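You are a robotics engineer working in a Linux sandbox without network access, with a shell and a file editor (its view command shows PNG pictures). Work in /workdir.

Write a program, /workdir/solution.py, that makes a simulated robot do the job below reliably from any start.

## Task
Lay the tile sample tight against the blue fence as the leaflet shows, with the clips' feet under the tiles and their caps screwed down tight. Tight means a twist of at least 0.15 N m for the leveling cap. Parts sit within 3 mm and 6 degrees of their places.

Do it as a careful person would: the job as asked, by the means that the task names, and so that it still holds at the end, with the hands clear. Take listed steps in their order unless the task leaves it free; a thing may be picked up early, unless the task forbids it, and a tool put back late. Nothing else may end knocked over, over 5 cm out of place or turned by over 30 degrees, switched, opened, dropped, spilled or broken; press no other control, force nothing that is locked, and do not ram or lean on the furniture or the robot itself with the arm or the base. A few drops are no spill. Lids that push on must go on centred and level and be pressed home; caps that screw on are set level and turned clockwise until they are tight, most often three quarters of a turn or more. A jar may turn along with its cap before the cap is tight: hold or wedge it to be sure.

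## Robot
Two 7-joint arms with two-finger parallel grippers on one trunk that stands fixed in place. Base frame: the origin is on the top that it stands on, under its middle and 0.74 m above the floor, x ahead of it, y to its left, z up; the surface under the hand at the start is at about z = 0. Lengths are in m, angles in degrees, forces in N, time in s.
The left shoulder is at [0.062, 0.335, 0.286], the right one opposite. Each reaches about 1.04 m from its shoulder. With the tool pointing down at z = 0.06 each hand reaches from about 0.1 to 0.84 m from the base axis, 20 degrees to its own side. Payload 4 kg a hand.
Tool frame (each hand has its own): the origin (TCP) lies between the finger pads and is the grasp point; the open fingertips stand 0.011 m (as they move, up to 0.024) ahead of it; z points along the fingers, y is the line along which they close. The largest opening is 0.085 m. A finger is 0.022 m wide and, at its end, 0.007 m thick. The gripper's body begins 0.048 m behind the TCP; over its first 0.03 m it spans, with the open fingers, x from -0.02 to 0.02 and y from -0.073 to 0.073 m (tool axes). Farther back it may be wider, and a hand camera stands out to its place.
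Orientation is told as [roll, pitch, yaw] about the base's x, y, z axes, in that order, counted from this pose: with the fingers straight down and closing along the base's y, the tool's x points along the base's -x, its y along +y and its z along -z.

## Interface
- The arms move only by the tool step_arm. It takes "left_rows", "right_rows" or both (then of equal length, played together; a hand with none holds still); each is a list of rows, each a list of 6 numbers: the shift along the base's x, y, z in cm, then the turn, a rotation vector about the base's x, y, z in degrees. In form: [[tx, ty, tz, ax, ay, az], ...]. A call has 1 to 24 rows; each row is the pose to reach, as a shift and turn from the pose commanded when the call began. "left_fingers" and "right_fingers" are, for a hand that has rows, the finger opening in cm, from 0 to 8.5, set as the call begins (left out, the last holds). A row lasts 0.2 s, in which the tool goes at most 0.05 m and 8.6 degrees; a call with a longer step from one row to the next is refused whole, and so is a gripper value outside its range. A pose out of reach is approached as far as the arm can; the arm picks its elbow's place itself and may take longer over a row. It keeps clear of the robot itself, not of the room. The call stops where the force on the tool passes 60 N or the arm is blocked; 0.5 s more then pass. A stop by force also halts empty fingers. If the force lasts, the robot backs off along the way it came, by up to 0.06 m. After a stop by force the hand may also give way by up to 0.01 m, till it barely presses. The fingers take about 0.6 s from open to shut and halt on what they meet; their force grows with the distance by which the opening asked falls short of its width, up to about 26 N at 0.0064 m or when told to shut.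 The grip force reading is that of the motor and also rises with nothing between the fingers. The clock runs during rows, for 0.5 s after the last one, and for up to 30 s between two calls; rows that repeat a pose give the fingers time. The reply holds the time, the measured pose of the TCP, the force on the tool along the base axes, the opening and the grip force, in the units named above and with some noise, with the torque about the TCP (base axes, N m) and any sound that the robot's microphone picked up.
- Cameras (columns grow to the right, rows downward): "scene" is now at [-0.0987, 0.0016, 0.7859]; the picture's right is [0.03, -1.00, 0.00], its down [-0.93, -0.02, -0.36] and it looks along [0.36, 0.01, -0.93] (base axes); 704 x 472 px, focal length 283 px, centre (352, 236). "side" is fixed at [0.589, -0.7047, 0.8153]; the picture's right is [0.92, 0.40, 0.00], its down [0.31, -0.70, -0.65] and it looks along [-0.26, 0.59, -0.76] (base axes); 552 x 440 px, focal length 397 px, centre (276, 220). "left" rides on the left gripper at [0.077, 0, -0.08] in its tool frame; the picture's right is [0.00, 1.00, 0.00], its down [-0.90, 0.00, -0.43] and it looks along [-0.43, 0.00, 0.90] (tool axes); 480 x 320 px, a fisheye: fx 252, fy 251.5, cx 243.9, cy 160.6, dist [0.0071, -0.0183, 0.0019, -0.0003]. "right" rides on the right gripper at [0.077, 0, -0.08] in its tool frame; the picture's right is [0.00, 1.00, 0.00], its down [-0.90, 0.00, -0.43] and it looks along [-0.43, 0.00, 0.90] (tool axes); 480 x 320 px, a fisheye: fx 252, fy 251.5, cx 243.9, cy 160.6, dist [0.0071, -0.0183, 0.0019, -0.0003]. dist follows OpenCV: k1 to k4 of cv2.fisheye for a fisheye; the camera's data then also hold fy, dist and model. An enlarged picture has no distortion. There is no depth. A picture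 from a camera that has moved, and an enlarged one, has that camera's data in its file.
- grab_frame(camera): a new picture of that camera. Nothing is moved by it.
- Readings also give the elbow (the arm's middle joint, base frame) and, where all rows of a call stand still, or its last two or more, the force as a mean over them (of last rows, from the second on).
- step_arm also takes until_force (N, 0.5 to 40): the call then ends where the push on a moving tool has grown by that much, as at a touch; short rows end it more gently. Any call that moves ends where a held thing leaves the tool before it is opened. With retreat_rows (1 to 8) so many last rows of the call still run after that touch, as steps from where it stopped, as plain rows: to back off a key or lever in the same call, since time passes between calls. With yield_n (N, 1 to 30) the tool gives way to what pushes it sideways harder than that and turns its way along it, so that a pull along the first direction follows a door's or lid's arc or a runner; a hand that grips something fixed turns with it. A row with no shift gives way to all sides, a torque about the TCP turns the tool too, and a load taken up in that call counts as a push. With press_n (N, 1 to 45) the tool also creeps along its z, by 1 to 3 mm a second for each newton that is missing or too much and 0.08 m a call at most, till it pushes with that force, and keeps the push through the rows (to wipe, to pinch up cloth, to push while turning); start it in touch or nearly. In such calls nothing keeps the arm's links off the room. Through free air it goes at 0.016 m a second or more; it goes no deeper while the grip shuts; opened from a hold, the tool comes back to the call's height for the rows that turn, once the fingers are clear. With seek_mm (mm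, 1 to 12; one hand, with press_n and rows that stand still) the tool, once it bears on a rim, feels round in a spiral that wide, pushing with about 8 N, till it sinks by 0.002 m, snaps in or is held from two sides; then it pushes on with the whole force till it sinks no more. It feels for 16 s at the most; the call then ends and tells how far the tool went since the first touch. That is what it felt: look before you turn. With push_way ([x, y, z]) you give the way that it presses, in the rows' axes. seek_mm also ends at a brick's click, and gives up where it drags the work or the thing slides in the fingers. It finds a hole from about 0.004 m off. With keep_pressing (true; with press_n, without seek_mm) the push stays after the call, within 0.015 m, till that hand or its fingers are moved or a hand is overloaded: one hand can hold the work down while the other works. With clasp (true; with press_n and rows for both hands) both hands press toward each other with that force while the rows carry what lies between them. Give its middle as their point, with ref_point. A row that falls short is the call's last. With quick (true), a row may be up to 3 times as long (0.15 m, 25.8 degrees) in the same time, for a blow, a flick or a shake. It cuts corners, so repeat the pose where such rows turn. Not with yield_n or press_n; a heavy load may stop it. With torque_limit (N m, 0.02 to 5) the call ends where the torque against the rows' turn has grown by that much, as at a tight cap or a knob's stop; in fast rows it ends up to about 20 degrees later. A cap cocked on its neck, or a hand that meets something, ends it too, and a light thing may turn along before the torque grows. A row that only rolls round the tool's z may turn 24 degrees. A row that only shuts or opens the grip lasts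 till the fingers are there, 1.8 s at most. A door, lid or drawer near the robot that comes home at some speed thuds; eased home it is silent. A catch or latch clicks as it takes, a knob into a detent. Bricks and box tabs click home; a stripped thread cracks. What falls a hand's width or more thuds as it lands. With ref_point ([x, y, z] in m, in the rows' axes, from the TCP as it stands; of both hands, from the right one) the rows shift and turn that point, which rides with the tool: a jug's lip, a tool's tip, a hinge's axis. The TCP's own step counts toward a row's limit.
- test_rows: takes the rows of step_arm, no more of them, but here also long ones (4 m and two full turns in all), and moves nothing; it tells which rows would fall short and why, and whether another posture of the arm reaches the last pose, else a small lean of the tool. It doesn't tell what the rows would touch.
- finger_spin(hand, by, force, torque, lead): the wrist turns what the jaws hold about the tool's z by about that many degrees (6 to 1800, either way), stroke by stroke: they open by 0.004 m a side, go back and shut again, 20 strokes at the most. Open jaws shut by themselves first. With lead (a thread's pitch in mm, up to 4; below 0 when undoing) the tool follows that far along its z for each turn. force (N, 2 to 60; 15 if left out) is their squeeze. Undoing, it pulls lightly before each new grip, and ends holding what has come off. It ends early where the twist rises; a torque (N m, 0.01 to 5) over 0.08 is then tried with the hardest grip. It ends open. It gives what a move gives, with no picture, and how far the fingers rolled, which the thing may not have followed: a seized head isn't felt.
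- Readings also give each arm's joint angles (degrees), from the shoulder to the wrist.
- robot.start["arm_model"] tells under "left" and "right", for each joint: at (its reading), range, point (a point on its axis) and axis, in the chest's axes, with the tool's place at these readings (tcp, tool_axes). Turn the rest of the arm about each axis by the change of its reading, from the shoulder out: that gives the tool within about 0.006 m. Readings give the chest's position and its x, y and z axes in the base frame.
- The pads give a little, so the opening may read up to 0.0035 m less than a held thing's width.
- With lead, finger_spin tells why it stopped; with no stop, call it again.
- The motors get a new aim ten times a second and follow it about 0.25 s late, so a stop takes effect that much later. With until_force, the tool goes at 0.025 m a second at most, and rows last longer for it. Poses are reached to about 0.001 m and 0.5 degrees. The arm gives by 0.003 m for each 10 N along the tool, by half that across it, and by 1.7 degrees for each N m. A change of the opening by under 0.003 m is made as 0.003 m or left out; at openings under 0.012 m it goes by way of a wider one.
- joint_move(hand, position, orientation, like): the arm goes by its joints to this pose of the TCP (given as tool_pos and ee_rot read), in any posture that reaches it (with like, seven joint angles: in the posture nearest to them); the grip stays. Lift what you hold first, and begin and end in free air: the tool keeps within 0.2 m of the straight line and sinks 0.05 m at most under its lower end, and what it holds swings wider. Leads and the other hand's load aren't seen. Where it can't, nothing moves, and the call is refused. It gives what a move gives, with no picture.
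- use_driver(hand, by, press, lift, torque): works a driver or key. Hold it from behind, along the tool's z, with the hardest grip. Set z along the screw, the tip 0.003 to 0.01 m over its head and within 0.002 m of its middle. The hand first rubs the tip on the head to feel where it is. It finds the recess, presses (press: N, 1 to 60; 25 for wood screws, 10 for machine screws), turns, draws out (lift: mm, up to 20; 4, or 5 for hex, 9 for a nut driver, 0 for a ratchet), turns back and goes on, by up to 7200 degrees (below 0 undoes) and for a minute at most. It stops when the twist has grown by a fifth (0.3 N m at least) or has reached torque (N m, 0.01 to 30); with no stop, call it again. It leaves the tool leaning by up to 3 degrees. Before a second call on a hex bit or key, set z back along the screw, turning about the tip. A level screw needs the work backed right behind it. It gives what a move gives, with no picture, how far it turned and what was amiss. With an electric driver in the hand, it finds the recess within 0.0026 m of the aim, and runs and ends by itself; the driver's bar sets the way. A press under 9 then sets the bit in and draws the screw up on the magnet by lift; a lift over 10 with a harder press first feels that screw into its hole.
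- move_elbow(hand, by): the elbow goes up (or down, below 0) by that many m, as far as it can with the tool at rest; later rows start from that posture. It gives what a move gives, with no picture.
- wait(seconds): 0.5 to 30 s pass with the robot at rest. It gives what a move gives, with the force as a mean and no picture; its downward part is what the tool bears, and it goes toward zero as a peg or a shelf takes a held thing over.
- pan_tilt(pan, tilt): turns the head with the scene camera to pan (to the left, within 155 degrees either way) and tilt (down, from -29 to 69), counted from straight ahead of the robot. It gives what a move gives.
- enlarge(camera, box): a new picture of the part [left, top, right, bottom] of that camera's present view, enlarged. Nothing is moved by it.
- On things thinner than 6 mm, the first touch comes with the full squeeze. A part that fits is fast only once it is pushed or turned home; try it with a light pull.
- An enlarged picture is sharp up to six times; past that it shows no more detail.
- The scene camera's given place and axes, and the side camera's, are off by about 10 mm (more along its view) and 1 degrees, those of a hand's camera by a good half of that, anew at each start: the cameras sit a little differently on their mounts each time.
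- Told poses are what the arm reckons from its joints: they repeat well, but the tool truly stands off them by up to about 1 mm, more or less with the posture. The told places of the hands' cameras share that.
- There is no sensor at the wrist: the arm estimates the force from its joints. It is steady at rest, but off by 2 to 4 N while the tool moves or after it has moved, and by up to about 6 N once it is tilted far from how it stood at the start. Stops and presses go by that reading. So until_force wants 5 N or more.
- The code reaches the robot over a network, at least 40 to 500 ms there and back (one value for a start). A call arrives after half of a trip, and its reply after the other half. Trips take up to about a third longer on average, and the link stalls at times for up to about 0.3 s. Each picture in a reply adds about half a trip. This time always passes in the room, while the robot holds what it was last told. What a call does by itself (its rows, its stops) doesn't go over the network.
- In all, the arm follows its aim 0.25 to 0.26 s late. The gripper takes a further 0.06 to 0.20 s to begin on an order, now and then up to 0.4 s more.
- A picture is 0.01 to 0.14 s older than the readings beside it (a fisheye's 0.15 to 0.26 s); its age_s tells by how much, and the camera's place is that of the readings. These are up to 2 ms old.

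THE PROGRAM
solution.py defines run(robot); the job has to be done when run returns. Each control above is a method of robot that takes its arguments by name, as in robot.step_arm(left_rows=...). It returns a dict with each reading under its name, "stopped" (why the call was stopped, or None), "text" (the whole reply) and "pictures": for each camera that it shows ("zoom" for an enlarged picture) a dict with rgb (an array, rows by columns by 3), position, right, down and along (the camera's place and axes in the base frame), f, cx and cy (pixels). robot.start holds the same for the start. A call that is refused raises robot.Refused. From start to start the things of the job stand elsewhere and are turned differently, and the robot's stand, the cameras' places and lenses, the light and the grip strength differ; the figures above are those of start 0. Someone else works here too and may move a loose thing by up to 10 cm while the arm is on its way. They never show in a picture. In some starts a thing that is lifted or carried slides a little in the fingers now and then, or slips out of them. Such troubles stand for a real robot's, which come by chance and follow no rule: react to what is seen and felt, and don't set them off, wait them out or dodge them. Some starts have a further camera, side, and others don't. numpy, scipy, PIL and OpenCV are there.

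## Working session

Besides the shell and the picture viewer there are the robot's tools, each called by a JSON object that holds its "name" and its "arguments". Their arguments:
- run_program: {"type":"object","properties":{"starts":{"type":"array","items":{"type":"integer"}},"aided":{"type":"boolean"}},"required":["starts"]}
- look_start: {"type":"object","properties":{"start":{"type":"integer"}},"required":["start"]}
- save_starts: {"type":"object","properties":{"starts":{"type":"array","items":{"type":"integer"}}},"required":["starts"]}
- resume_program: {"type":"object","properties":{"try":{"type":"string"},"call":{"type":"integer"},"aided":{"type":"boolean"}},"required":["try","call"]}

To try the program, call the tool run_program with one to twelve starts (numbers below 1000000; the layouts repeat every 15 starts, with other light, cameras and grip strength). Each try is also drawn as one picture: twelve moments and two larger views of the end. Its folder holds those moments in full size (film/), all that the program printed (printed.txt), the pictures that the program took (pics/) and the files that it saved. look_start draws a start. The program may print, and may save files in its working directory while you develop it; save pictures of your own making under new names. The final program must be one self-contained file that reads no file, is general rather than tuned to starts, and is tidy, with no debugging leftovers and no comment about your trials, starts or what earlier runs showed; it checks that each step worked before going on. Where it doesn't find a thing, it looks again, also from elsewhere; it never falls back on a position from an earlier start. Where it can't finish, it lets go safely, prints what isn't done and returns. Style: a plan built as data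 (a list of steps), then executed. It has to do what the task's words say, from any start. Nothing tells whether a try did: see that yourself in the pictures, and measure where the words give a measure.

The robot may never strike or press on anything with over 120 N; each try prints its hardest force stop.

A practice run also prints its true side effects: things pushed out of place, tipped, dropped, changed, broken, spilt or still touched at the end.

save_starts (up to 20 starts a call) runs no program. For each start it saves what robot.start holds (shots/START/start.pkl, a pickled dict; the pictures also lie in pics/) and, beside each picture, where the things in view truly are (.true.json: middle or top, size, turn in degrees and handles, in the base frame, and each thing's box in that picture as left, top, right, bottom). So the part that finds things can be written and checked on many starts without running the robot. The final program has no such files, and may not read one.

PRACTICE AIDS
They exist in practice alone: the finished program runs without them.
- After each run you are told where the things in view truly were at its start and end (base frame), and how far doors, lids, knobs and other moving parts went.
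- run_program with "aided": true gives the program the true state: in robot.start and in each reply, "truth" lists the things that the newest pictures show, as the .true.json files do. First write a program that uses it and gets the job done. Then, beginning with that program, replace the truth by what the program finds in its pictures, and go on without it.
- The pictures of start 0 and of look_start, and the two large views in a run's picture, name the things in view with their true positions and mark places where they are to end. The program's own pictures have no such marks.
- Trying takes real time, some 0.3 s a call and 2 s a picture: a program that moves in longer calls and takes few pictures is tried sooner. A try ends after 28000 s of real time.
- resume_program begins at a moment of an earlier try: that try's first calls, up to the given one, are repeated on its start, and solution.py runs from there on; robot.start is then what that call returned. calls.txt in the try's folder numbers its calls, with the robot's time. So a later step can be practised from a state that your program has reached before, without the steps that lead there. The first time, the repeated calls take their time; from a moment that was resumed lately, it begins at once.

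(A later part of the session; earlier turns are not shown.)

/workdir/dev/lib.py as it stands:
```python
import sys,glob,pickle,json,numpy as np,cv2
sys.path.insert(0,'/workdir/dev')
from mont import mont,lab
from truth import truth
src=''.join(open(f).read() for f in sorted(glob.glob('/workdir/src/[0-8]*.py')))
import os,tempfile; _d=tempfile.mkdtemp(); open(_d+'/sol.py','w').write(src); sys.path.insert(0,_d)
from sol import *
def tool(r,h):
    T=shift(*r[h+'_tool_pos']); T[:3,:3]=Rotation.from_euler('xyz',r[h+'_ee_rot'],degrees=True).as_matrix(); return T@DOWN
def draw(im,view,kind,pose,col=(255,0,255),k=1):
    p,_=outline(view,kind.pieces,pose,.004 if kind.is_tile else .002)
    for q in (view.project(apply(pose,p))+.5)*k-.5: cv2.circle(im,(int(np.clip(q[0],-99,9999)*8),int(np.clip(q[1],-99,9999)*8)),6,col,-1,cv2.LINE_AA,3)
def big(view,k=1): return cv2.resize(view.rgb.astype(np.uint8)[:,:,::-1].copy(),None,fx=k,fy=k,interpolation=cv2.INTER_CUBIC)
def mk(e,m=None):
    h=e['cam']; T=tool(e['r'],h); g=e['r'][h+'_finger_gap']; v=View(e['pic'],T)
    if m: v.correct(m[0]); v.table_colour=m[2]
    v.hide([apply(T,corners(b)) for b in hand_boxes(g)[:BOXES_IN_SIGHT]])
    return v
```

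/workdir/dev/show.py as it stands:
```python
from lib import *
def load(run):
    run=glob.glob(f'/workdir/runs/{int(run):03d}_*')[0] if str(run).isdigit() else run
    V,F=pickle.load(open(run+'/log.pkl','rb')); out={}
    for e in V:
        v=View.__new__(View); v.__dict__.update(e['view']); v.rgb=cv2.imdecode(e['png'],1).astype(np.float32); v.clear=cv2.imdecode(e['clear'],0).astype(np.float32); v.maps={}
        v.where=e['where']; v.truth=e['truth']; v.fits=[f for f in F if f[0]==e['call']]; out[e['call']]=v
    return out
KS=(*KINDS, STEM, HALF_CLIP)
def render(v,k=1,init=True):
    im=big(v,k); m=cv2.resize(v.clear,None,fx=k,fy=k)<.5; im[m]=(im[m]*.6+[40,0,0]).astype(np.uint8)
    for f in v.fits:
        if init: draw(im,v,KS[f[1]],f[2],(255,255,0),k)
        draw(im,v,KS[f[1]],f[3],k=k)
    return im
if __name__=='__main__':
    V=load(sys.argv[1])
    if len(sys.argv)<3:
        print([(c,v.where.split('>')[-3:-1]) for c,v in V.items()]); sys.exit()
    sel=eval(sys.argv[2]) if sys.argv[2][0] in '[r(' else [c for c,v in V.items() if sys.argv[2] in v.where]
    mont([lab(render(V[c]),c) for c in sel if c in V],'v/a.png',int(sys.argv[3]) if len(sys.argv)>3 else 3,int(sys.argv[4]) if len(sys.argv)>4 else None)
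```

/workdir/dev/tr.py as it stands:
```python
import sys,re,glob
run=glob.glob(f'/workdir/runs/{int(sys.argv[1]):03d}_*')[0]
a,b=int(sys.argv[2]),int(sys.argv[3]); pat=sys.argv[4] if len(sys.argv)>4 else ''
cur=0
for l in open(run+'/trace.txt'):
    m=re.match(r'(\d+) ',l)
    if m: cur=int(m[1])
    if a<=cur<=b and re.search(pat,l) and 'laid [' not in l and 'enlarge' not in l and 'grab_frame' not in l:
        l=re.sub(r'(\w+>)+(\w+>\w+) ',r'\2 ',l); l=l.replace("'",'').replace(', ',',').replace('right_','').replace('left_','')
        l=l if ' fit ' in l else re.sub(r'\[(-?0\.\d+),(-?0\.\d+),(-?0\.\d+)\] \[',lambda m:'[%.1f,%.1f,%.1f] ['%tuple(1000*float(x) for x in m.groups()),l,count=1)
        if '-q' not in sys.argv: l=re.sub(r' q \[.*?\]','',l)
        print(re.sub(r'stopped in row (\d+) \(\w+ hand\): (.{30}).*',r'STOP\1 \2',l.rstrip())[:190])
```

{"name": "run_program", "arguments": {"starts": [1,2,3,4], "aided": true}}

```text
start 1: the program ran to its end; ended at 368 s after 239 calls; force stops 0; side effects: none; picture: runs/026_start1/film.png
truly, at the start (base frame, m): short green floor tile middle [0.161, 0.369, 0.005], turned -107.0 degrees; short green floor tile middle [0.168, 0.567, 0.005], turned -8.0 degrees; short green floor tile middle [0.287, 0.42, 0.005], turned -143.0 degrees; short green floor tile middle [0.331, 0.593, 0.005], turned -83.0 degrees; long cream floor tile middle [0.417, 0.481, 0.005], turned -94.0 degrees; leveling clip middle [0.179, -0.042, 0.023], turned 144.0 degrees; leveling clip middle [0.079, -0.011, 0.023], turned -159.0 degrees; leveling clip middle [0.269, -0.192, 0.023], turned 0.0 degrees; leveling clip middle [0.151, -0.266, 0.023], turned -96.0 degrees; leveling cap middle [0.325, -0.054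, 0.014], turned 151.0 degrees; leveling cap middle [0.256, -0.139, 0.014], turned 88.0 degrees; leveling cap middle [0.36, -0.209, 0.014], turned 51.0 degrees; leveling cap middle [0.433, -0.138, 0.014], turned 73.0 degrees; tile leaflet middle [0.588, 0.123, 0.133], turned -84.0 degrees
truly, at the end (base frame, m): short green floor tile middle [0.161, 0.369, 0.005], turned -107.0 degrees; short green floor tile middle [0.168, 0.567, 0.005], turned -8.0 degrees; short green floor tile middle [0.363, 0.088, 0.02], turned 90.0 degrees; short green floor tile middle [0.363, 0.213, 0.02], turned 90.0 degrees; long cream floor tile middle [0.311, 0.111, 0.02], turned -90.0 degrees; leveling clip middle [0.337, 0.212, 0.035], turned 90.0 degrees; leveling clip middle [0.079, -0.011, 0.023], turned -159.0 degrees; leveling clip middle [0.337, 0.087, 0.035], turned 90.0 degrees; leveling clip middle [0.151, -0.266, 0.023], turned -96.0 degrees; leveling cap middle [0.325, -0.054, 0.014], turned 151.0 degrees; leveling cap middle [0.256, -0.139, 0.014], turned 88.0 degrees; leveling cap middle [0.36, -0.209, 0.014], turned 51.0 degrees; leveling cap middle [0.433, -0.138, 0.014], turned 73.0 degrees; tile leaflet middle [0.588, 0.123, 0.133], turned -84.0 degrees
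[197] lay the cream tile: the fingers came down on a tile
[207] lay the cream tile: the fingers came down on a tile
[217] lay the cream tile: the fingers came down on a tile
[227] lay the cream tile: the fingers came down on a tile
[237] lay the cream tile: the fingers came down on a tile
[239] Could not lay the cream tile: it went wrong too often.
[239] Not done: lay the cream tile; slide a clip under the cream tile; slide a clip under the cream tile; lay a green tile in the last row; lay a green tile in the last row; put on a cap and run it down; put on a cap and run it down; put on a cap and run it down; put on a cap and run it down; screw a cap tight; screw a cap tight; screw a cap tight; screw a cap tight; check the sample and clear the hands.
calls 239 sim 367.8 real 327

start 2: the program ran to its end; ended at 1343 s after 682 calls; force stops 0; side effects: none; picture: runs/026_start2/film.png
truly, at the start (base frame, m): short green floor tile middle [0.457, 0.493, 0.005], turned 106.0 degrees; short green floor tile middle [0.612, 0.577, 0.005], turned -66.0 degrees; short green floor tile middle [0.577, 0.4, 0.005], turned -144.0 degrees; short green floor tile middle [0.825, 0.489, 0.005], turned 122.0 degrees; long cream floor tile middle [0.764, 0.276, 0.005], turned 95.0 degrees; leveling clip middle [0.14, 0.218, 0.023], turned -94.0 degrees; leveling clip middle [0.169, 0.012, 0.023], turned -14.0 degrees; leveling clip middle [0.103, -0.029, 0.023], turned 123.0 degrees; leveling clip middle [0.053, -0.131, 0.023], turned -76.0 degrees; leveling cap middle [0.251, -0.051, 0.014], turned -11.0 degrees; leveling cap middle [0.291, -0.19, 0.014], turned 159.0 degrees; leveling cap middle [0.189, -0.124, 0.014], turned 115.0 degrees; leveling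 cap middle [0.166, -0.272, 0.014], turned -32.0 degrees; tile leaflet middle [0.568, -0.004, 0.133], turned -140.0 degrees
truly, at the end (base frame, m): short green floor tile middle [0.478, 0.176, 0.02], turned -135.0 degrees; short green floor tile middle [0.403, 0.252, 0.02], turned 45.0 degrees; short green floor tile middle [0.39, 0.088, 0.02], turned -135.0 degrees; short green floor tile middle [0.315, 0.163, 0.02], turned 45.0 degrees; long cream floor tile middle [0.396, 0.17, 0.02], turned -135.0 degrees; leveling clip middle [0.333, 0.144, 0.035], turned 45.0 degrees; leveling clip middle [0.46, 0.195, 0.035], turned 45.0 degrees; leveling clip middle [0.423, 0.233, 0.035], turned -135.0 degrees; leveling clip middle [0.371, 0.107, 0.035], turned 45.0 degrees; leveling cap middle [0.46, 0.195, 0.041], turned 87.0 degrees; leveling cap middle [0.423, 0.233, 0.041], turned -25.0 degrees; leveling cap middle [0.371, 0.107, 0.042], turned -96.0 degrees; leveling cap middle [0.23, -0.15, 0.014], turned -124.0 degrees; tile leaflet middle [0.568, -0.004, 0.133], turned -140.0 degrees
[457] put on a cap and run it down: the cap slipped out of the fingers
[513] put on a cap and run it down: no cap stays in sight
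[569] put on a cap and run it down: no cap stays in sight
[625] put on a cap and run it down: no cap stays in sight
[681] put on a cap and run it down: no cap stays in sight
[682] Could not put on a cap and run it down: it went wrong too often.
[682] Not done: put on a cap and run it down; screw a cap tight; screw a cap tight; screw a cap tight; screw a cap tight; check the sample and clear the hands.
calls 682 sim 1343.3 real 1375

start 3: the program ran to its end; ended at 847 s after 513 calls; force stops 0; side effects: lev short1 broken; picture: runs/026_start3/film.png
truly, at the start (base frame, m): short green floor tile middle [0.13, -0.006, 0.005], turned 152.0 degrees; short green floor tile middle [0.049, 0.174, 0.005], turned -135.0 degrees; short green floor tile middle [0.305, -0.021, 0.005], turned -86.0 degrees; short green floor tile middle [0.198, 0.134, 0.005], turned -84.0 degrees; long cream floor tile middle [0.42, 0.069, 0.005], turned -92.0 degrees; leveling clip middle [0.173, -0.45, 0.023], turned -94.0 degrees; leveling clip middle [0.191, -0.545, 0.023], turned -35.0 degrees; leveling clip middle [0.111, -0.615, 0.023], turned -162.0 degrees; leveling clip middle [0.342, -0.75, 0.023], turned 63.0 degrees; leveling cap middle [0.338, -0.471, 0.014], turned -35.0 degrees; leveling cap middle [0.276, -0.492, 0.014], turned -104.0 degrees; leveling cap middle [0.383, -0.566, 0.014], turned 149.0 degrees; leveling cap middle [0.406, -0.709, 0.014], turned 36.0 degrees; tile leaflet middle [0.59, -0.281, 0.133], turned -96.0 degrees
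truly, at the end (base frame, m): short green floor tile middle [0.258, -0.187, 0.02], turned -90.0 degrees; short green floor tile middle [-12.299, 3.098, -60.736], turned -36.0 degrees; short green floor tile middle [0.363, -0.187, 0.02], turned -90.0 degrees; short green floor tile middle [0.363, -0.312, 0.02], turned -90.0 degrees; long cream floor tile middle [0.311, -0.25, 0.02], turned 90.0 degrees; leveling clip middle [0.284, -0.313, 0.035], turned -90.0 degrees; leveling clip middle [0.337, -0.312, 0.035], turned 90.0 degrees; leveling clip middle [0.284, -0.187, 0.035], turned -90.0 degrees; leveling clip middle [0.337, -0.188, 0.035], turned 90.0 degrees; leveling cap middle [0.338, -0.471, 0.014], turned -35.0 degrees; leveling cap middle [0.276, -0.492, 0.014], turned -104.0 degrees; leveling cap middle [0.383, -0.566, 0.014], turned 149.0 degrees; leveling cap middle [0.406, -0.709, 0.014], turned 36.0 degrees
[273] slide a clip under the cream tile: the clip's foot doesn't drop into its channel
[402] lay a green tile in the last row: the left hand has no free way
[433] lay a green tile in the last row: the left hand has no free way
[449] lay a green tile in the last row: the green tile slipped out of the fingers
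[480] lay a green tile in the last row: the left hand has no free way
[511] lay a green tile in the last row: the left hand has no free way
[513] Could not lay a green tile in the last row: the green tile slipped out of the fingers.
[513] Not done: lay a green tile in the last row; put on a cap and run it down; put on a cap and run it down; put on a cap and run it down; put on a cap and run it down; screw a cap tight; screw a cap tight; screw a cap tight; screw a cap tight; check the sample and clear the hands.
calls 513 sim 846.8 real 814

start 4: the program ran to its end; ended at 1284 s after 789 calls; force stops 0; side effects: none; picture: runs/026_start4/film.png
truly, at the start (base frame, m): short green floor tile middle [0.184, 0.232, 0.005], turned 62.0 degrees; short green floor tile middle [0.205, 0.374, 0.005], turned 9.0 degrees; short green floor tile middle [0.346, 0.187, 0.005], turned -116.0 degrees; short green floor tile middle [0.349, 0.38, 0.005], turned -83.0 degrees; long cream floor tile middle [0.493, 0.334, 0.005], turned 78.0 degrees; leveling clip middle [0.275, -0.267, 0.023], turned 59.0 degrees; leveling clip middle [0.273, -0.364, 0.023], turned -101.0 degrees; leveling clip middle [0.172, -0.409, 0.023], turned -115.0 degrees; leveling clip middle [0.303, -0.487, 0.023], turned 123.0 degrees; leveling cap middle [0.361, -0.277, 0.014], turned -35.0 degrees; leveling cap middle [0.162, -0.276, 0.014], turned 1.0 degrees; leveling cap middle [0.477, -0.39, 0.014], turned -144.0 degrees; leveling cap middle [0.358, -0.388, 0.014], turned 29.0 degrees; tile leaflet middle [0.557, -0.097, 0.133], turned -102.0 degrees
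truly, at the end (base frame, m): short green floor tile middle [0.257, 0.013, 0.02], turned 90.0 degrees; short green floor tile middle [0.257, -0.112, 0.02], turned -90.0 degrees; short green floor tile middle [0.363, 0.013, 0.02], turned 90.0 degrees; short green floor tile middle [0.363, -0.112, 0.02], turned 90.0 degrees; long cream floor tile middle [0.31, -0.05, 0.02], turned -90.0 degrees; leveling clip middle [0.283, 0.013, 0.036], turned -93.0 degrees; leveling clip middle [0.337, -0.112, 0.036], turned -93.0 degrees; leveling clip middle [0.283, -0.112, 0.036], turned -93.0 degrees; leveling clip middle [0.337, 0.013, 0.036], turned -93.0 degrees; leveling cap middle [0.337, -0.112, 0.039], turned 113.0 degrees; leveling cap middle [0.283, -0.112, 0.039], turned 41.0 degrees; leveling cap middle [0.337, 0.013, 0.039], turned 59.0 degrees; leveling cap middle [0.283, 0.013, 0.039], turned -122.0 degrees
[575] twists [0.03, 0.02, 0.02, 0.04, 0.03, 0.03, 0.01, 0.04, 0.0, -0.01, 0.02, 0.02, 0.09, 0.03, 0.03, 0.19, 0.2, 0.09, 0.38, 0.39]
[635] twists [0.02, 0.03, 0.03, 0.03, 0.03, 0.02, 0.02, 0.03, 0.01, 0.29, 0.09, 0.32, 0.25]
[699] twists [0.1, 0.02, 0.02, 0.02, 0.01, 0.04, 0.0, 0.21, 0.2, 0.24, 0.34]
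[769] twists [0.11, 0.03, 0.01, 0.03, 0.03, 0.03, 0.03, 0.1, 0.08, 0.2, 0.29, 0.22]
[789] The sample is laid and its caps are tight.
calls 789 sim 1283.6 real 1762
```

```bash
cd /workdir && sed -i 's|run=glob.glob(f./workdir/runs/{int(sys.argv\[1\]):03d}_\*.)\[0\]|from runname import runname; run=runname(sys.argv[1])|' dev/tr.py && cat > dev/runname.py <<'EOF'
import glob
def runname(s):
    s=str(s)
    if '/' in s: return s
    n,_,st=s.partition('.')
    return sorted(glob.glob(f'/workdir/runs/{int(n):03d}_start{st or "*"}'))[0]
EOF
sed -i "s|run=glob.glob(f'/workdir/runs/{int(run):03d}_\*')\[0\] if str(run).isdigit() else run|from runname import runname; run=runname(run)|" dev/show.py && python3 dev/tr.py 26.1 165 210 | cut -c1-190
```

```text
    fit clip agree 1.00 sight 1.00 moved [-0.2,-0.3,0.0] [0.0,0.0,0.0] err [0.3,0.5,0.0] yaw -0.9 tilt 0.0/0
===== step 5 lay the cream tile call 165 t 262 real 234
167 267s L travel>follow 14 {fingers: 6.8} [412.4,429.2,101.0] [0.1,0.0,-93.8] F [0.5,-0.5,-0.1] Tz -0.21 g 0.068
170 269s L travel>follow 3 {fingers: 6.8} [416.0,480.4,100.2] [0.1,0.0,-93.9] F [0.9,-1.0,1.3] Tz -0.19 g 0.068
173 271s L travel>follow 2 {fingers: 6.8} [419.6,519.7,100.2] [0.0,0.0,-93.9] F [1.3,0.1,0.8] Tz -0.24 g 0.068
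175 274s L take>follow 6 {fingers: 6.8} [419.5,519.6,32.7] [0.0,0.1,-93.9] F [0.7,1.2,0.7] Tz -0.1 g 0.068
    fit cream tile agree 0.71 sight 0.75 moved [-0.1,0.0,0.0] [0.0,0.0,0.0] err [2.4,38.8,0.0] yaw 0.0 tilt 0.0/0
177 276s L lower>bear 3 {until_force: 6.0} [419.1,519.5,22.6] [0.0,0.0,-93.9] F [0.8,-1.1,-0.3] Tz -0.21 g 0.068
178 278s L take>fingers 1 {fingers: 0} [419.9,519.5,22.3] [0.0,0.0,-93.9] F [0.2,-0.6,1.5] Tz -0.26 g 0.0496
179 279s L glide>follow 5  [420.2,519.6,95.1] [0.0,0.2,-93.9] F [-0.1,0.0,-3.4] Tz -0.21 g 0.0496
181 283s L travel>follow 12  [287.3,146.1,94.6] [-0.1,-0.1,-90.0] F [0.6,-0.2,-2.2] Tz -0.39 g 0.0496
    fit cream tile agree 0.62 sight 0.53 moved [0.3,0.0,0.0] [0.0,-0.0,-0.0] err [0.6,39.4,0.0] yaw -0.1 tilt 0.1/0
    fit cream tile agree 0.79 sight 0.51 moved [0.4,-4.0,0.8] [-0.4,0.0,0.0] err [0.6,35.3,0.8] yaw -0.1 tilt 0.5/0
183 284s L glide>follow 4  [287.4,150.4,51.3] [0.0,0.5,-90.0] F [0.3,0.6,-1.8] Tz -0.09 g 0.0496
184 286s L lower>bear 4 {until_force: 6.0} [287.6,150.2,38.2] [-0.1,0.4,-90.0] F [-0.3,0.8,-1.2] Tz -0.09 g 0.0496 STOP4 the force on the tool changed 
185 288s L release>fingers 1 {fingers: 5.66} [287.8,150.0,38.3] [0.0,0.4,-90.0] F [0.7,-0.5,0.4] Tz -0.01 g 0.0571
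186 289s L glide>follow 4  [287.2,150.4,90.7] [-0.1,0.4,-90.0] F [-0.6,-0.4,1.1] Tz -0.3 g 0.0571
188 294s L travel>follow 18 {fingers: 7.0} [247.2,145.8,48.6] [-0.1,-12.1,-179.7] F [0.7,0.3,0.5] Tz -0.17 g 0.07
189 295s L lower>bear 3 {until_force: 6.0} [247.7,145.2,36.1] [-0.1,-12.2,-179.7] F [-0.3,0.3,0.2] Tz 0.12 g 0.07
190 298s L shove>bear 11 {until_force: 22} [277.2,146.1,36.9] [0.0,-12.4,-179.9] F [-4.9,-1.0,0.9] Tz -0.42 g 0.0704
191 299s L shove>bear 2  [274.3,145.7,36.8] [0.0,-12.1,-179.7] F [-0.6,-1.5,-0.7] Tz -0.4 g 0.07
192 300s L glide>follow 4  [273.6,145.3,89.7] [0.0,-12.1,-179.7] F [0.9,0.4,-1.3] Tz -0.13 g 0.07
194 305s L travel>follow 17 {fingers: 2.0} [310.4,4.4,54.8] [-0.1,0.1,90.1] F [0.3,1.8,0.9] Tz -0.08 g 0.0201
195 306s L lower>bear 4 {until_force: 6.0} [310.3,4.9,49.6] [0.0,0.0,90.1] F [-0.5,-0.5,0.6] Tz 0.0 g 0.0201 STOP4 the force on the tool changed 
196 307s L lower>bear 1  [310.3,4.4,50.4] [-0.1,0.1,90.1] F [-0.2,0.1,0.7] Tz -0.11 g 0.0201
197 308s L lower>bear 2 {until_force: 6.0} [310.7,4.3,49.2] [-0.1,0.0,90.1] F [0.7,0.6,0.9] Tz -0.06 g 0.0201 STOP2 the force on the tool changed 
PRINT lay the cream tile: the fingers came down on a tile
198 309s L recover>fingers 1 {fingers: 3.01} [310.6,4.3,49.1] [-0.1,0.1,90.1] F [0.7,0.5,0.3] Tz -0.06 g 0.0299
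199 311s L glide>follow 4  [310.5,3.9,96.2] [-0.1,0.1,90.1] F [0.3,0.0,0.6] Tz -0.33 g 0.0299
201 315s L travel>follow 14 {fingers: 7.0} [291.2,145.9,99.9] [0.4,0.2,179.9] F [-0.5,-1.3,0.2] Tz -0.13 g 0.07
    fit cream tile agree 0.83 sight 0.89 moved [0.1,-3.7,0.0] [0.0,0.0,0.0] err [-0.4,31.6,0.5] yaw 0.0 tilt 0.0/0
204 319s L travel>follow 17 {fingers: 2.0} [310.8,0.5,54.3] [-0.1,-0.1,90.0] F [0.1,0.9,-0.3] Tz -0.29 g 0.0201
205 320s L lower>bear 3 {until_force: 6.0} [311.0,0.4,49.5] [0.0,-0.1,90.0] F [-0.5,1.4,2.0] Tz -0.21 g 0.0201 STOP3 the force on the tool changed 
206 321s L lower>bear 1  [311.1,0.3,50.4] [-0.1,0.0,90.0] F [-1.0,1.0,-0.1] Tz -0.29 g 0.0201
207 322s L lower>bear 2 {until_force: 6.0} [311.0,0.0,49.5] [-0.1,-0.1,90.0] F [0.4,-0.2,1.4] Tz -0.33 g 0.0201 STOP2 the force on the tool changed 
PRINT lay the cream tile: the fingers came down on a tile
208 324s L recover>fingers 1 {fingers: 3.01} [310.8,0.1,49.5] [-0.1,-0.1,90.0] F [0.3,-0.2,0.9] Tz -0.33 g 0.0299
209 325s L glide>follow 4  [310.7,0.5,95.6] [-0.1,0.0,90.0] F [1.1,0.0,0.0] Tz -0.4 g 0.0299
```

View /workdir/runs/026_start1/film.png

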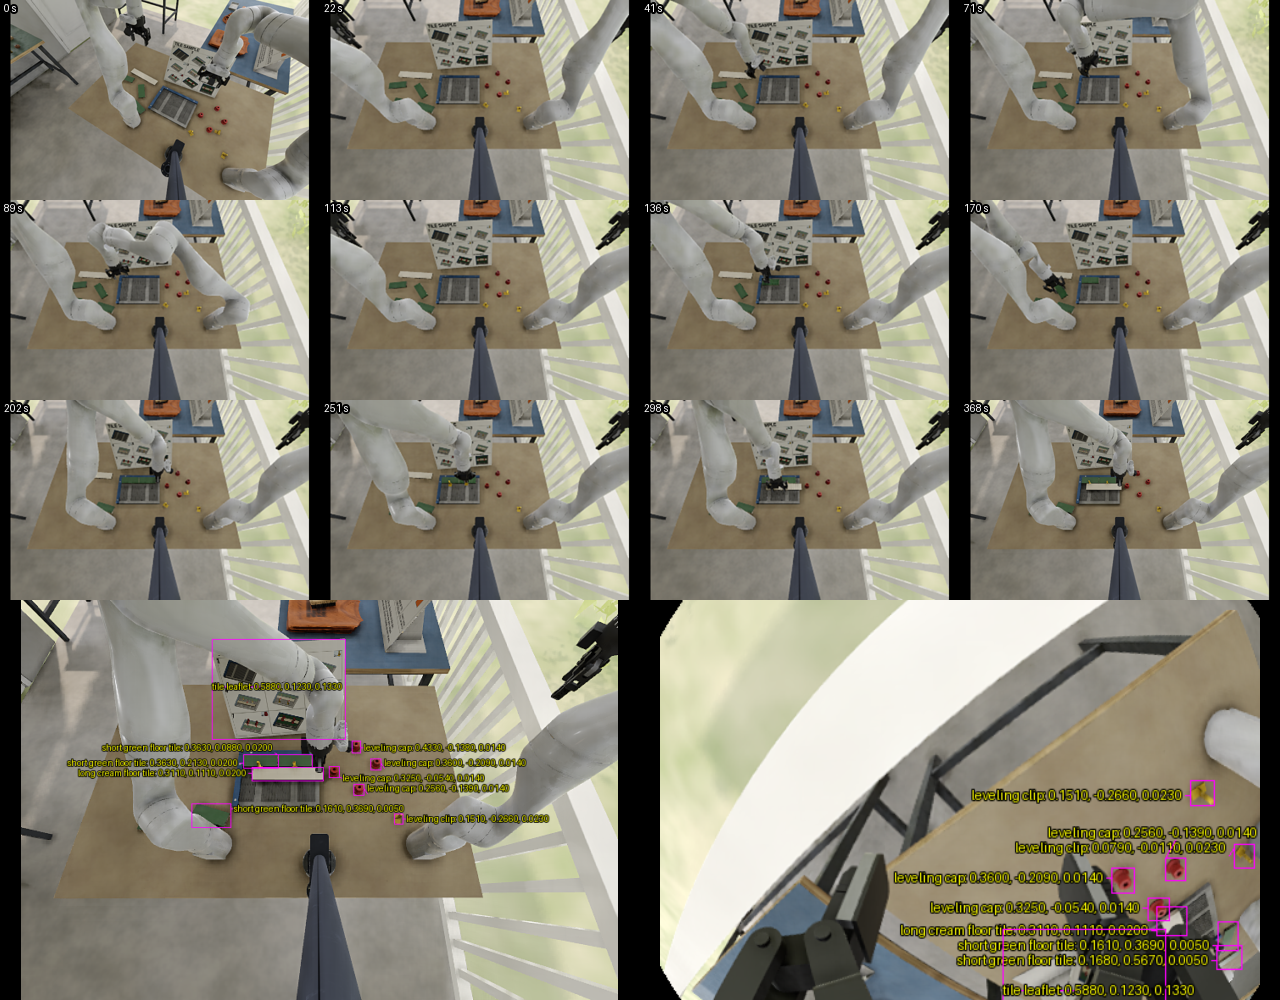

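```bash
cd /workdir/dev && python3 show.py 26.1 "[168,171,174,176,182,202]" 3 && cd .. && grep -E "laid \[" runs/026_start1/trace.txt | head -1 | sed 's/np.float64//g' | cut -c1-600
```

```text
   laid [] loose [('gr', [0.287, 0.419]), ('gr', [0.335, 0.568]), ('gr', [0.161, 0.367]), ('cr', [0.417, 0.48]), ('cl', [0.27, -0.192]), ('cl', [0.179, -0.042]), ('cl', [0.151, -0.267]), ('ca', [0.432, -0.138]), ('ca', [0.359, -0.209]), ('ca', [0.326, -0.054]), ('ca', [0.257, -0.14])]
```

View /workdir/v/a.png

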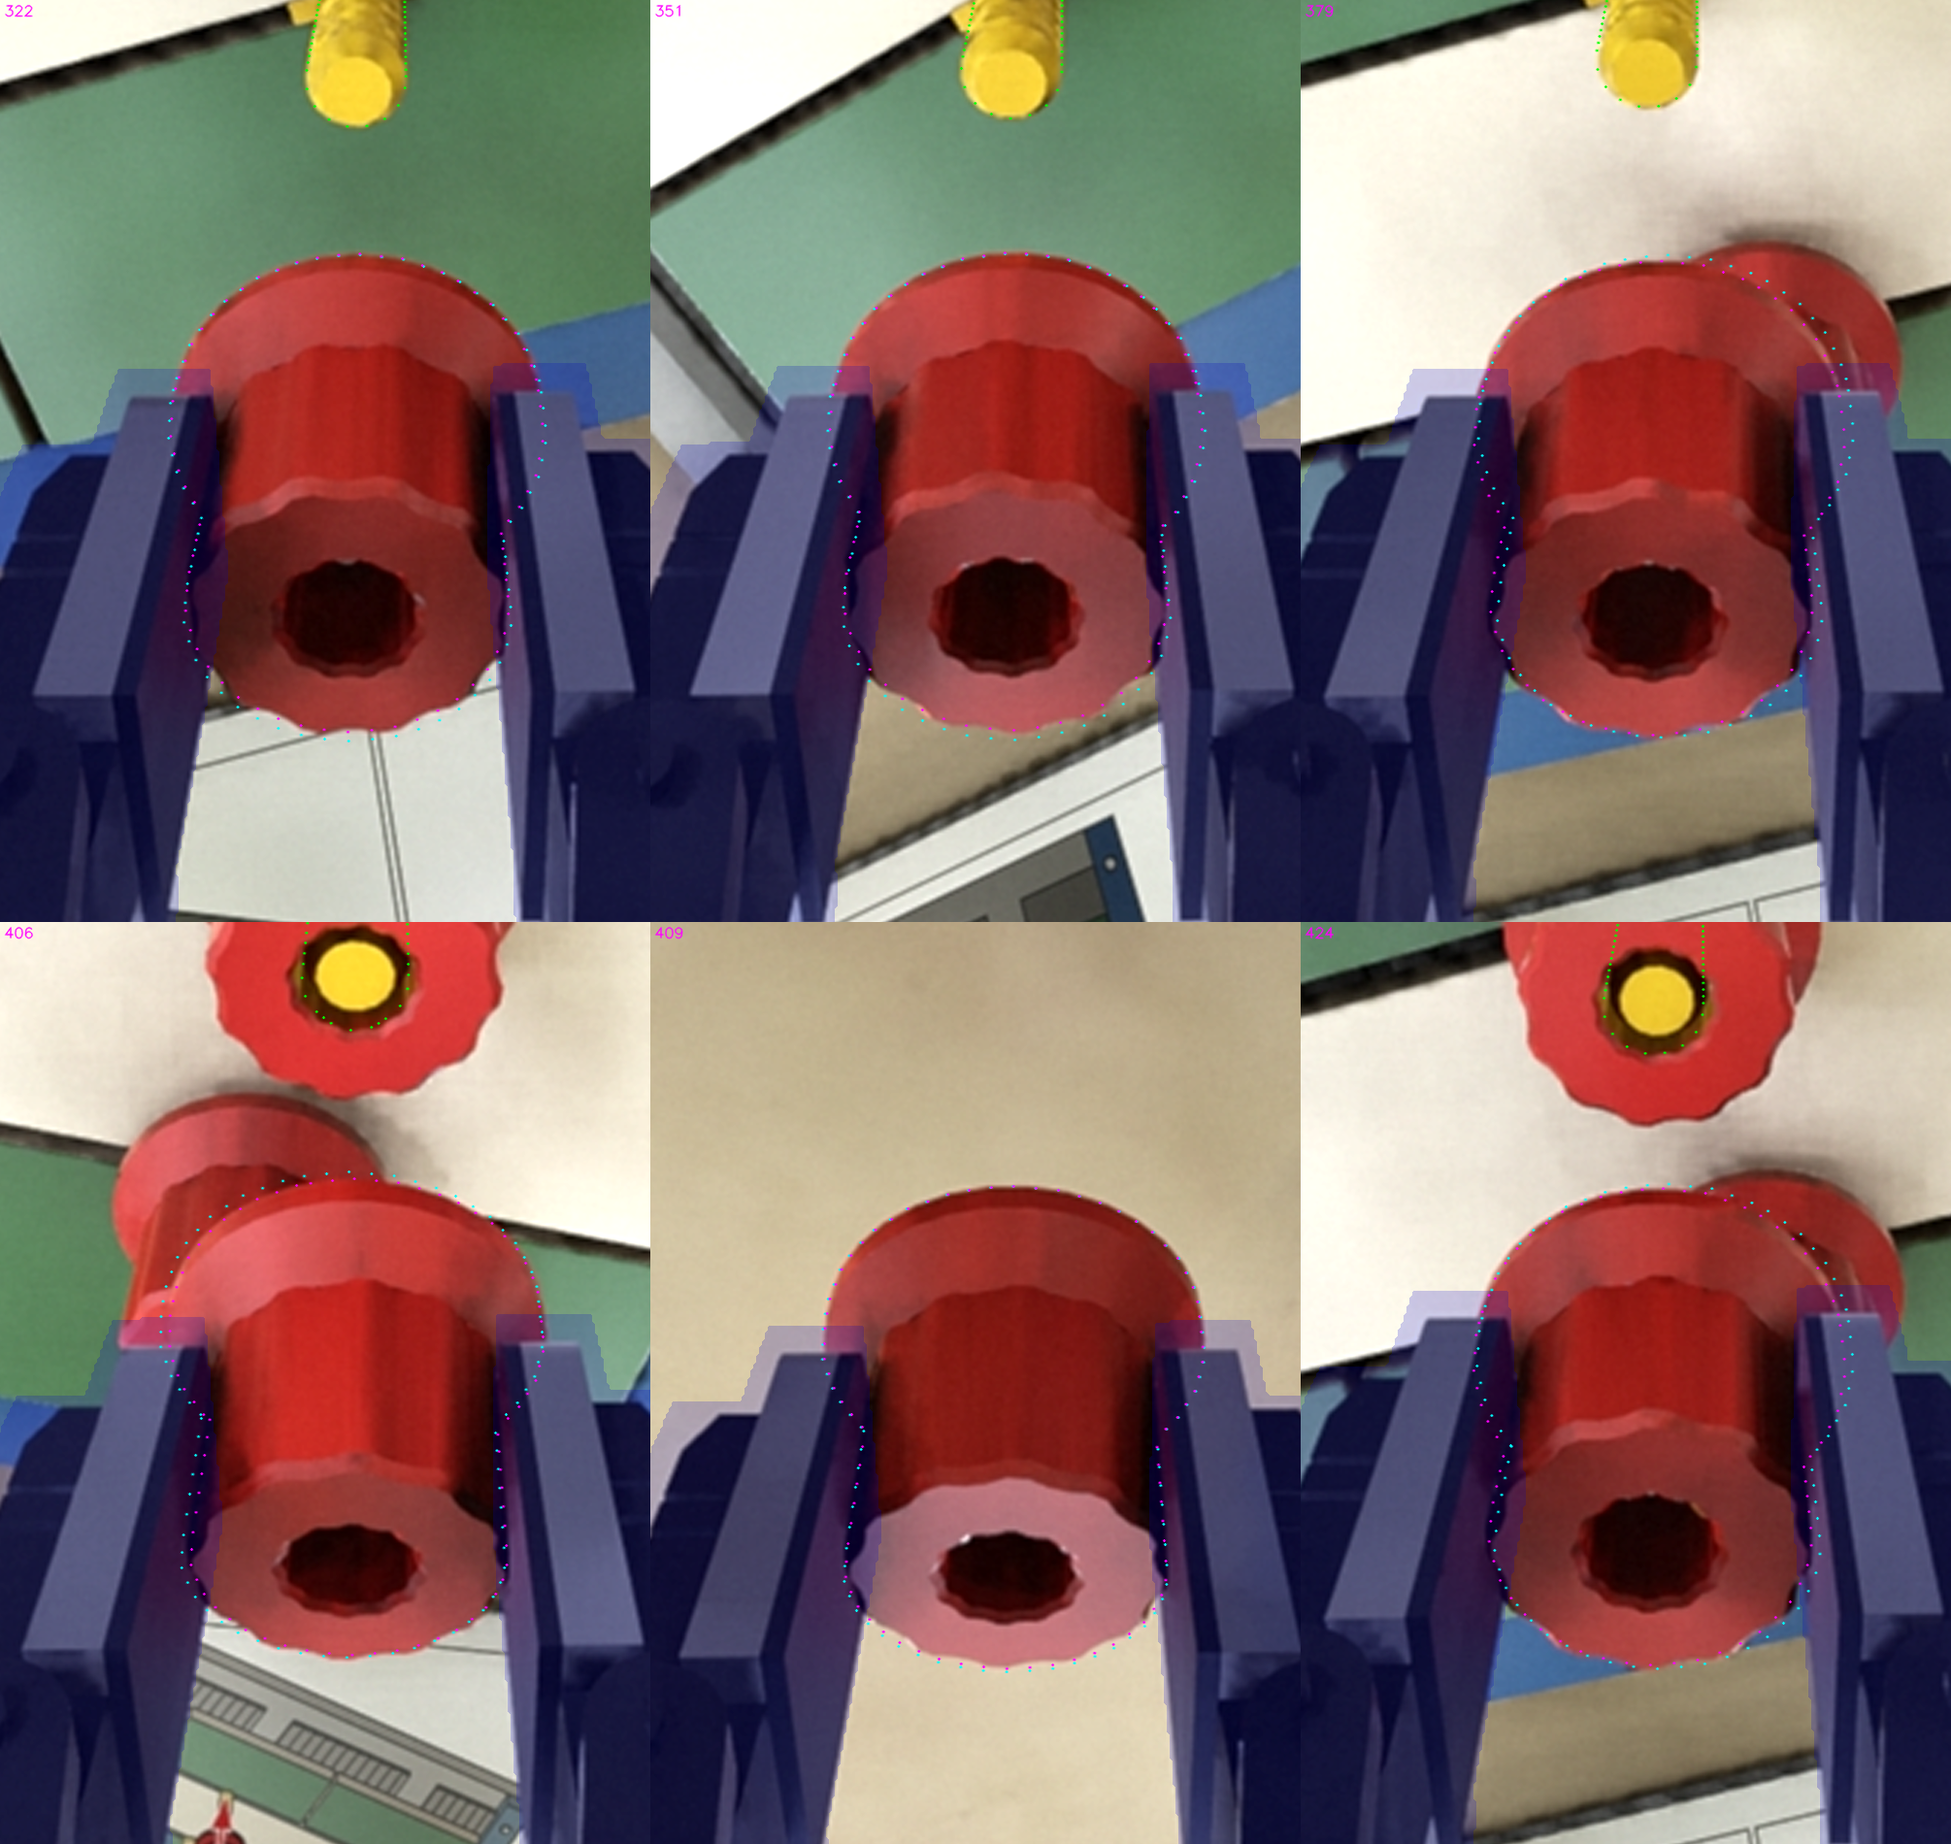

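```bash
cd /workdir && cat dev/lib.py && sed -i "s|'v/a.png'|'/workdir/v/a.png'|" dev/show.py && python3 dev/show.py 26.1 "[168,171,174,176,182,202]" 3 500
```

```text
import sys,glob,pickle,json,numpy as np,cv2
sys.path.insert(0,'/workdir/dev')
from mont import mont,lab
from truth import truth
src=''.join(open(f).read() for f in sorted(glob.glob('/workdir/src/[0-8]*.py')))
import os,tempfile; _d=tempfile.mkdtemp(); open(_d+'/sol.py','w').write(src); sys.path.insert(0,_d)
from sol import *
def tool(r,h):
    T=shift(*r[h+'_tool_pos']); T[:3,:3]=Rotation.from_euler('xyz',r[h+'_ee_rot'],degrees=True).as_matrix(); return T@DOWN
def draw(im,view,kind,pose,col=(255,0,255),k=1):
    p,_=outline(view,kind.pieces,pose,.004 if kind.is_tile else .002)
    for q in (view.project(apply(pose,p))+.5)*k-.5: cv2.circle(im,(int(np.clip(q[0],-99,9999)*8),int(np.clip(q[1],-99,9999)*8)),6,col,-1,cv2.LINE_AA,3)
def big(view,k=1): return cv2.resize(view.rgb.astype(np.uint8)[:,:,::-1].copy(),None,fx=k,fy=k,interpolation=cv2.INTER_CUBIC)
def mk(e,m=None):
    h=e['cam']; T=tool(e['r'],h); g=e['r'][h+'_finger_gap']; v=View(e['pic'],T)
    if m: v.correct(m[0]); v.table_colour=m[2]
    v.hide([apply(T,corners(b)) for b in hand_boxes(g)[:BOXES_IN_SIGHT]])
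    return v
```

View /workdir/v/a.png

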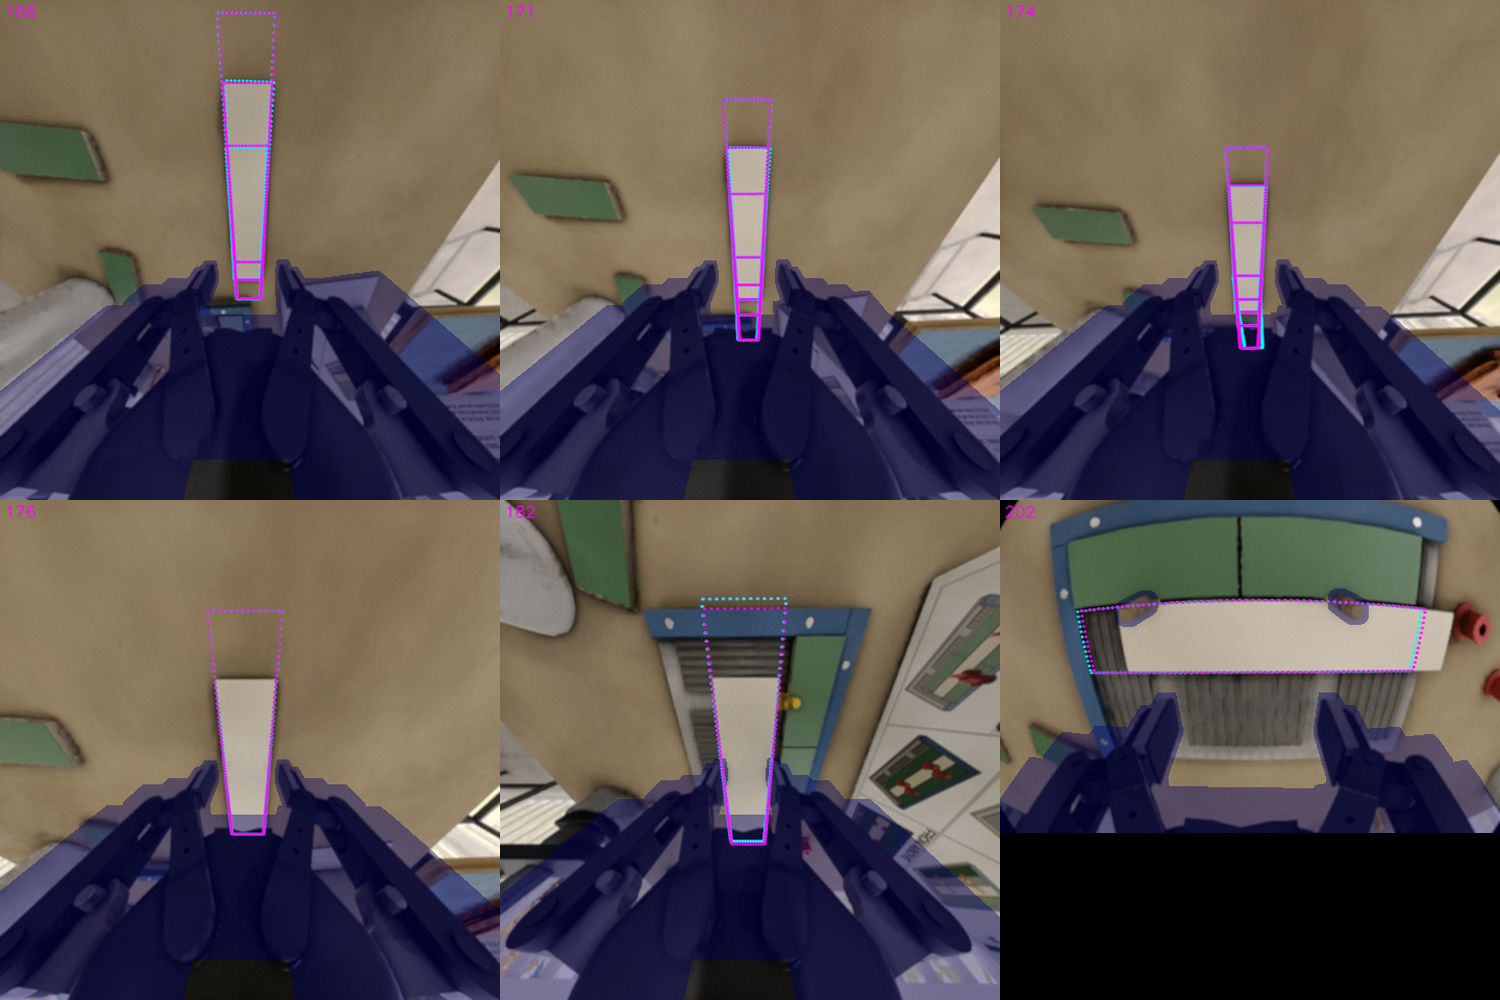

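```bash
cd /workdir && python3 dev/tr.py 26.2 440 480 | cut -c1-190; python3 dev/show.py 26.2 "range(440,490)" 4 480
```

```text
440 841s L put_on_cap>fingers 1 {fingers: 0} [423.3,233.2,64.8] [0.0,0.1,-79.9] F [1.6,1.6,0.0] Tz -0.02 g 0.0269
441 846s L put_on_cap>screw 11 {torque_limit: 0.35} [423.4,232.7,62.8] [0.2,0.1,50.2] F [-1.1,0.6,3.8] Tz -0.01 g 0.0263
442 847s L put_on_cap>fingers 1 {fingers: 3.73} [423.6,232.9,62.5] [0.2,0.1,50.2] F [0.0,1.2,0.9] Tz -0.03 g 0.0375
443 851s L wind_back>follow 13  [423.1,233.2,63.1] [-0.1,-0.1,-79.9] F [1.2,0.7,-0.5] Tz -0.02 g 0.0375
444 852s L put_on_cap>fingers 1 {fingers: 0} [423.2,233.2,63.1] [-0.1,-0.1,-80.0] F [1.2,0.5,-0.3] Tz -0.01 g 0.026
445 856s L put_on_cap>screw 11 {torque_limit: 0.35} [423.3,232.6,61.7] [0.1,-0.1,50.0] F [0.6,-0.3,1.5] Tz 0.02 g 0.026
446 858s L put_on_cap>fingers 1 {fingers: 3.73} [423.3,232.6,61.4] [0.1,-0.1,50.1] F [1.8,0.3,0.7] Tz -0.03 g 0.0372
447 859s L glide>follow 3  [423.4,233.3,94.8] [0.0,-0.2,50.2] F [0.7,0.7,-0.6] Tz -0.19 g 0.0372
===== step 13 put on a cap and run it down call 447 t 859 real 859
449 864s L travel>follow 18 {fingers: 4.8} [181.0,-280.1,106.6] [0.1,-12.1,150.4] F [1.8,0.8,0.5] Tz -0.03 g 0.0479
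451 868s L take>follow 6 {fingers: 4.8} [173.7,-275.4,56.6] [-0.1,-12.1,159.9] F [0.9,0.5,0.0] Tz 0.02 g 0.0479
    fit cap agree 0.89 sight 1.00 moved [0.0,-0.0,0.0] [0.0,0.0,3.6] err [0.9,-0.8,0.0] yaw -59.6 tilt 0.0/0
453 870s L lower>bear 6 {until_force: 6.0} [170.0,-273.8,35.9] [-0.1,-12.1,159.9] F [1.2,0.8,0.4] Tz 0.07 g 0.0479
454 872s L take>fingers 1 {fingers: 0} [170.1,-274.0,36.4] [-0.1,-12.1,159.9] F [1.2,0.8,0.6] Tz 0.04 g 0.0269
455 873s L glide>follow 5  [184.3,-279.0,107.5] [-0.1,-12.1,159.9] F [-0.1,0.3,-0.3] Tz -0.03 g 0.0269
457 876s L travel>follow 22  [261.7,-91.2,109.6] [-0.6,-8.4,-151.4] F [1.4,0.9,-0.7] Tz -0.12 g 0.0 STOP8 the held thing left the tool; 
PRINT put on a cap and run it down: the cap slipped out of the fingers
458 877s L recover>fingers 1 {fingers: 1.0} [261.8,-91.0,109.4] [-0.6,-8.4,-151.4] F [1.8,0.4,-0.9] Tz -0.17 g 0.0101
460 883s L park>follow 23  [396.5,612.8,339.8] [0.0,0.0,-50.0] F [1.0,-0.6,-1.5] Tz -0.06 g 0.0101
461 pan_tilt search>overview {pan: 0,tilt: 68}
465 897s R travel>follow 20 {fingers: 4.8} [254.4,-152.2,107.0] [0.0,-12.2,179.5] F [0.8,-2.0,-0.3] Tz 0.08 g 0.0484
468 900s R travel>follow 5 {fingers: 7.0} [200.8,-165.0,190.4] [0.0,0.0,-160.2] F [1.8,-0.6,-1.2] Tz 0.06 g 0.0703
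471 908s R park>follow 23  [397.7,-612.0,339.7] [0.0,-0.1,50.0] F [1.1,-1.1,-0.9] Tz 0.0 g 0.0703
472 pan_tilt search>overview {pan: 0,tilt: 68}
476 922s R travel>follow 20 {fingers: 4.8} [254.4,-151.6,107.0] [0.0,-11.7,179.3] F [1.1,-1.1,-0.3] Tz 0.15 g 0.0484
479 925s R travel>follow 5 {fingers: 7.0} [201.4,-164.7,190.7] [0.0,0.0,-159.9] F [0.7,-0.7,-0.8] Tz -0.01 g 0.0703
```

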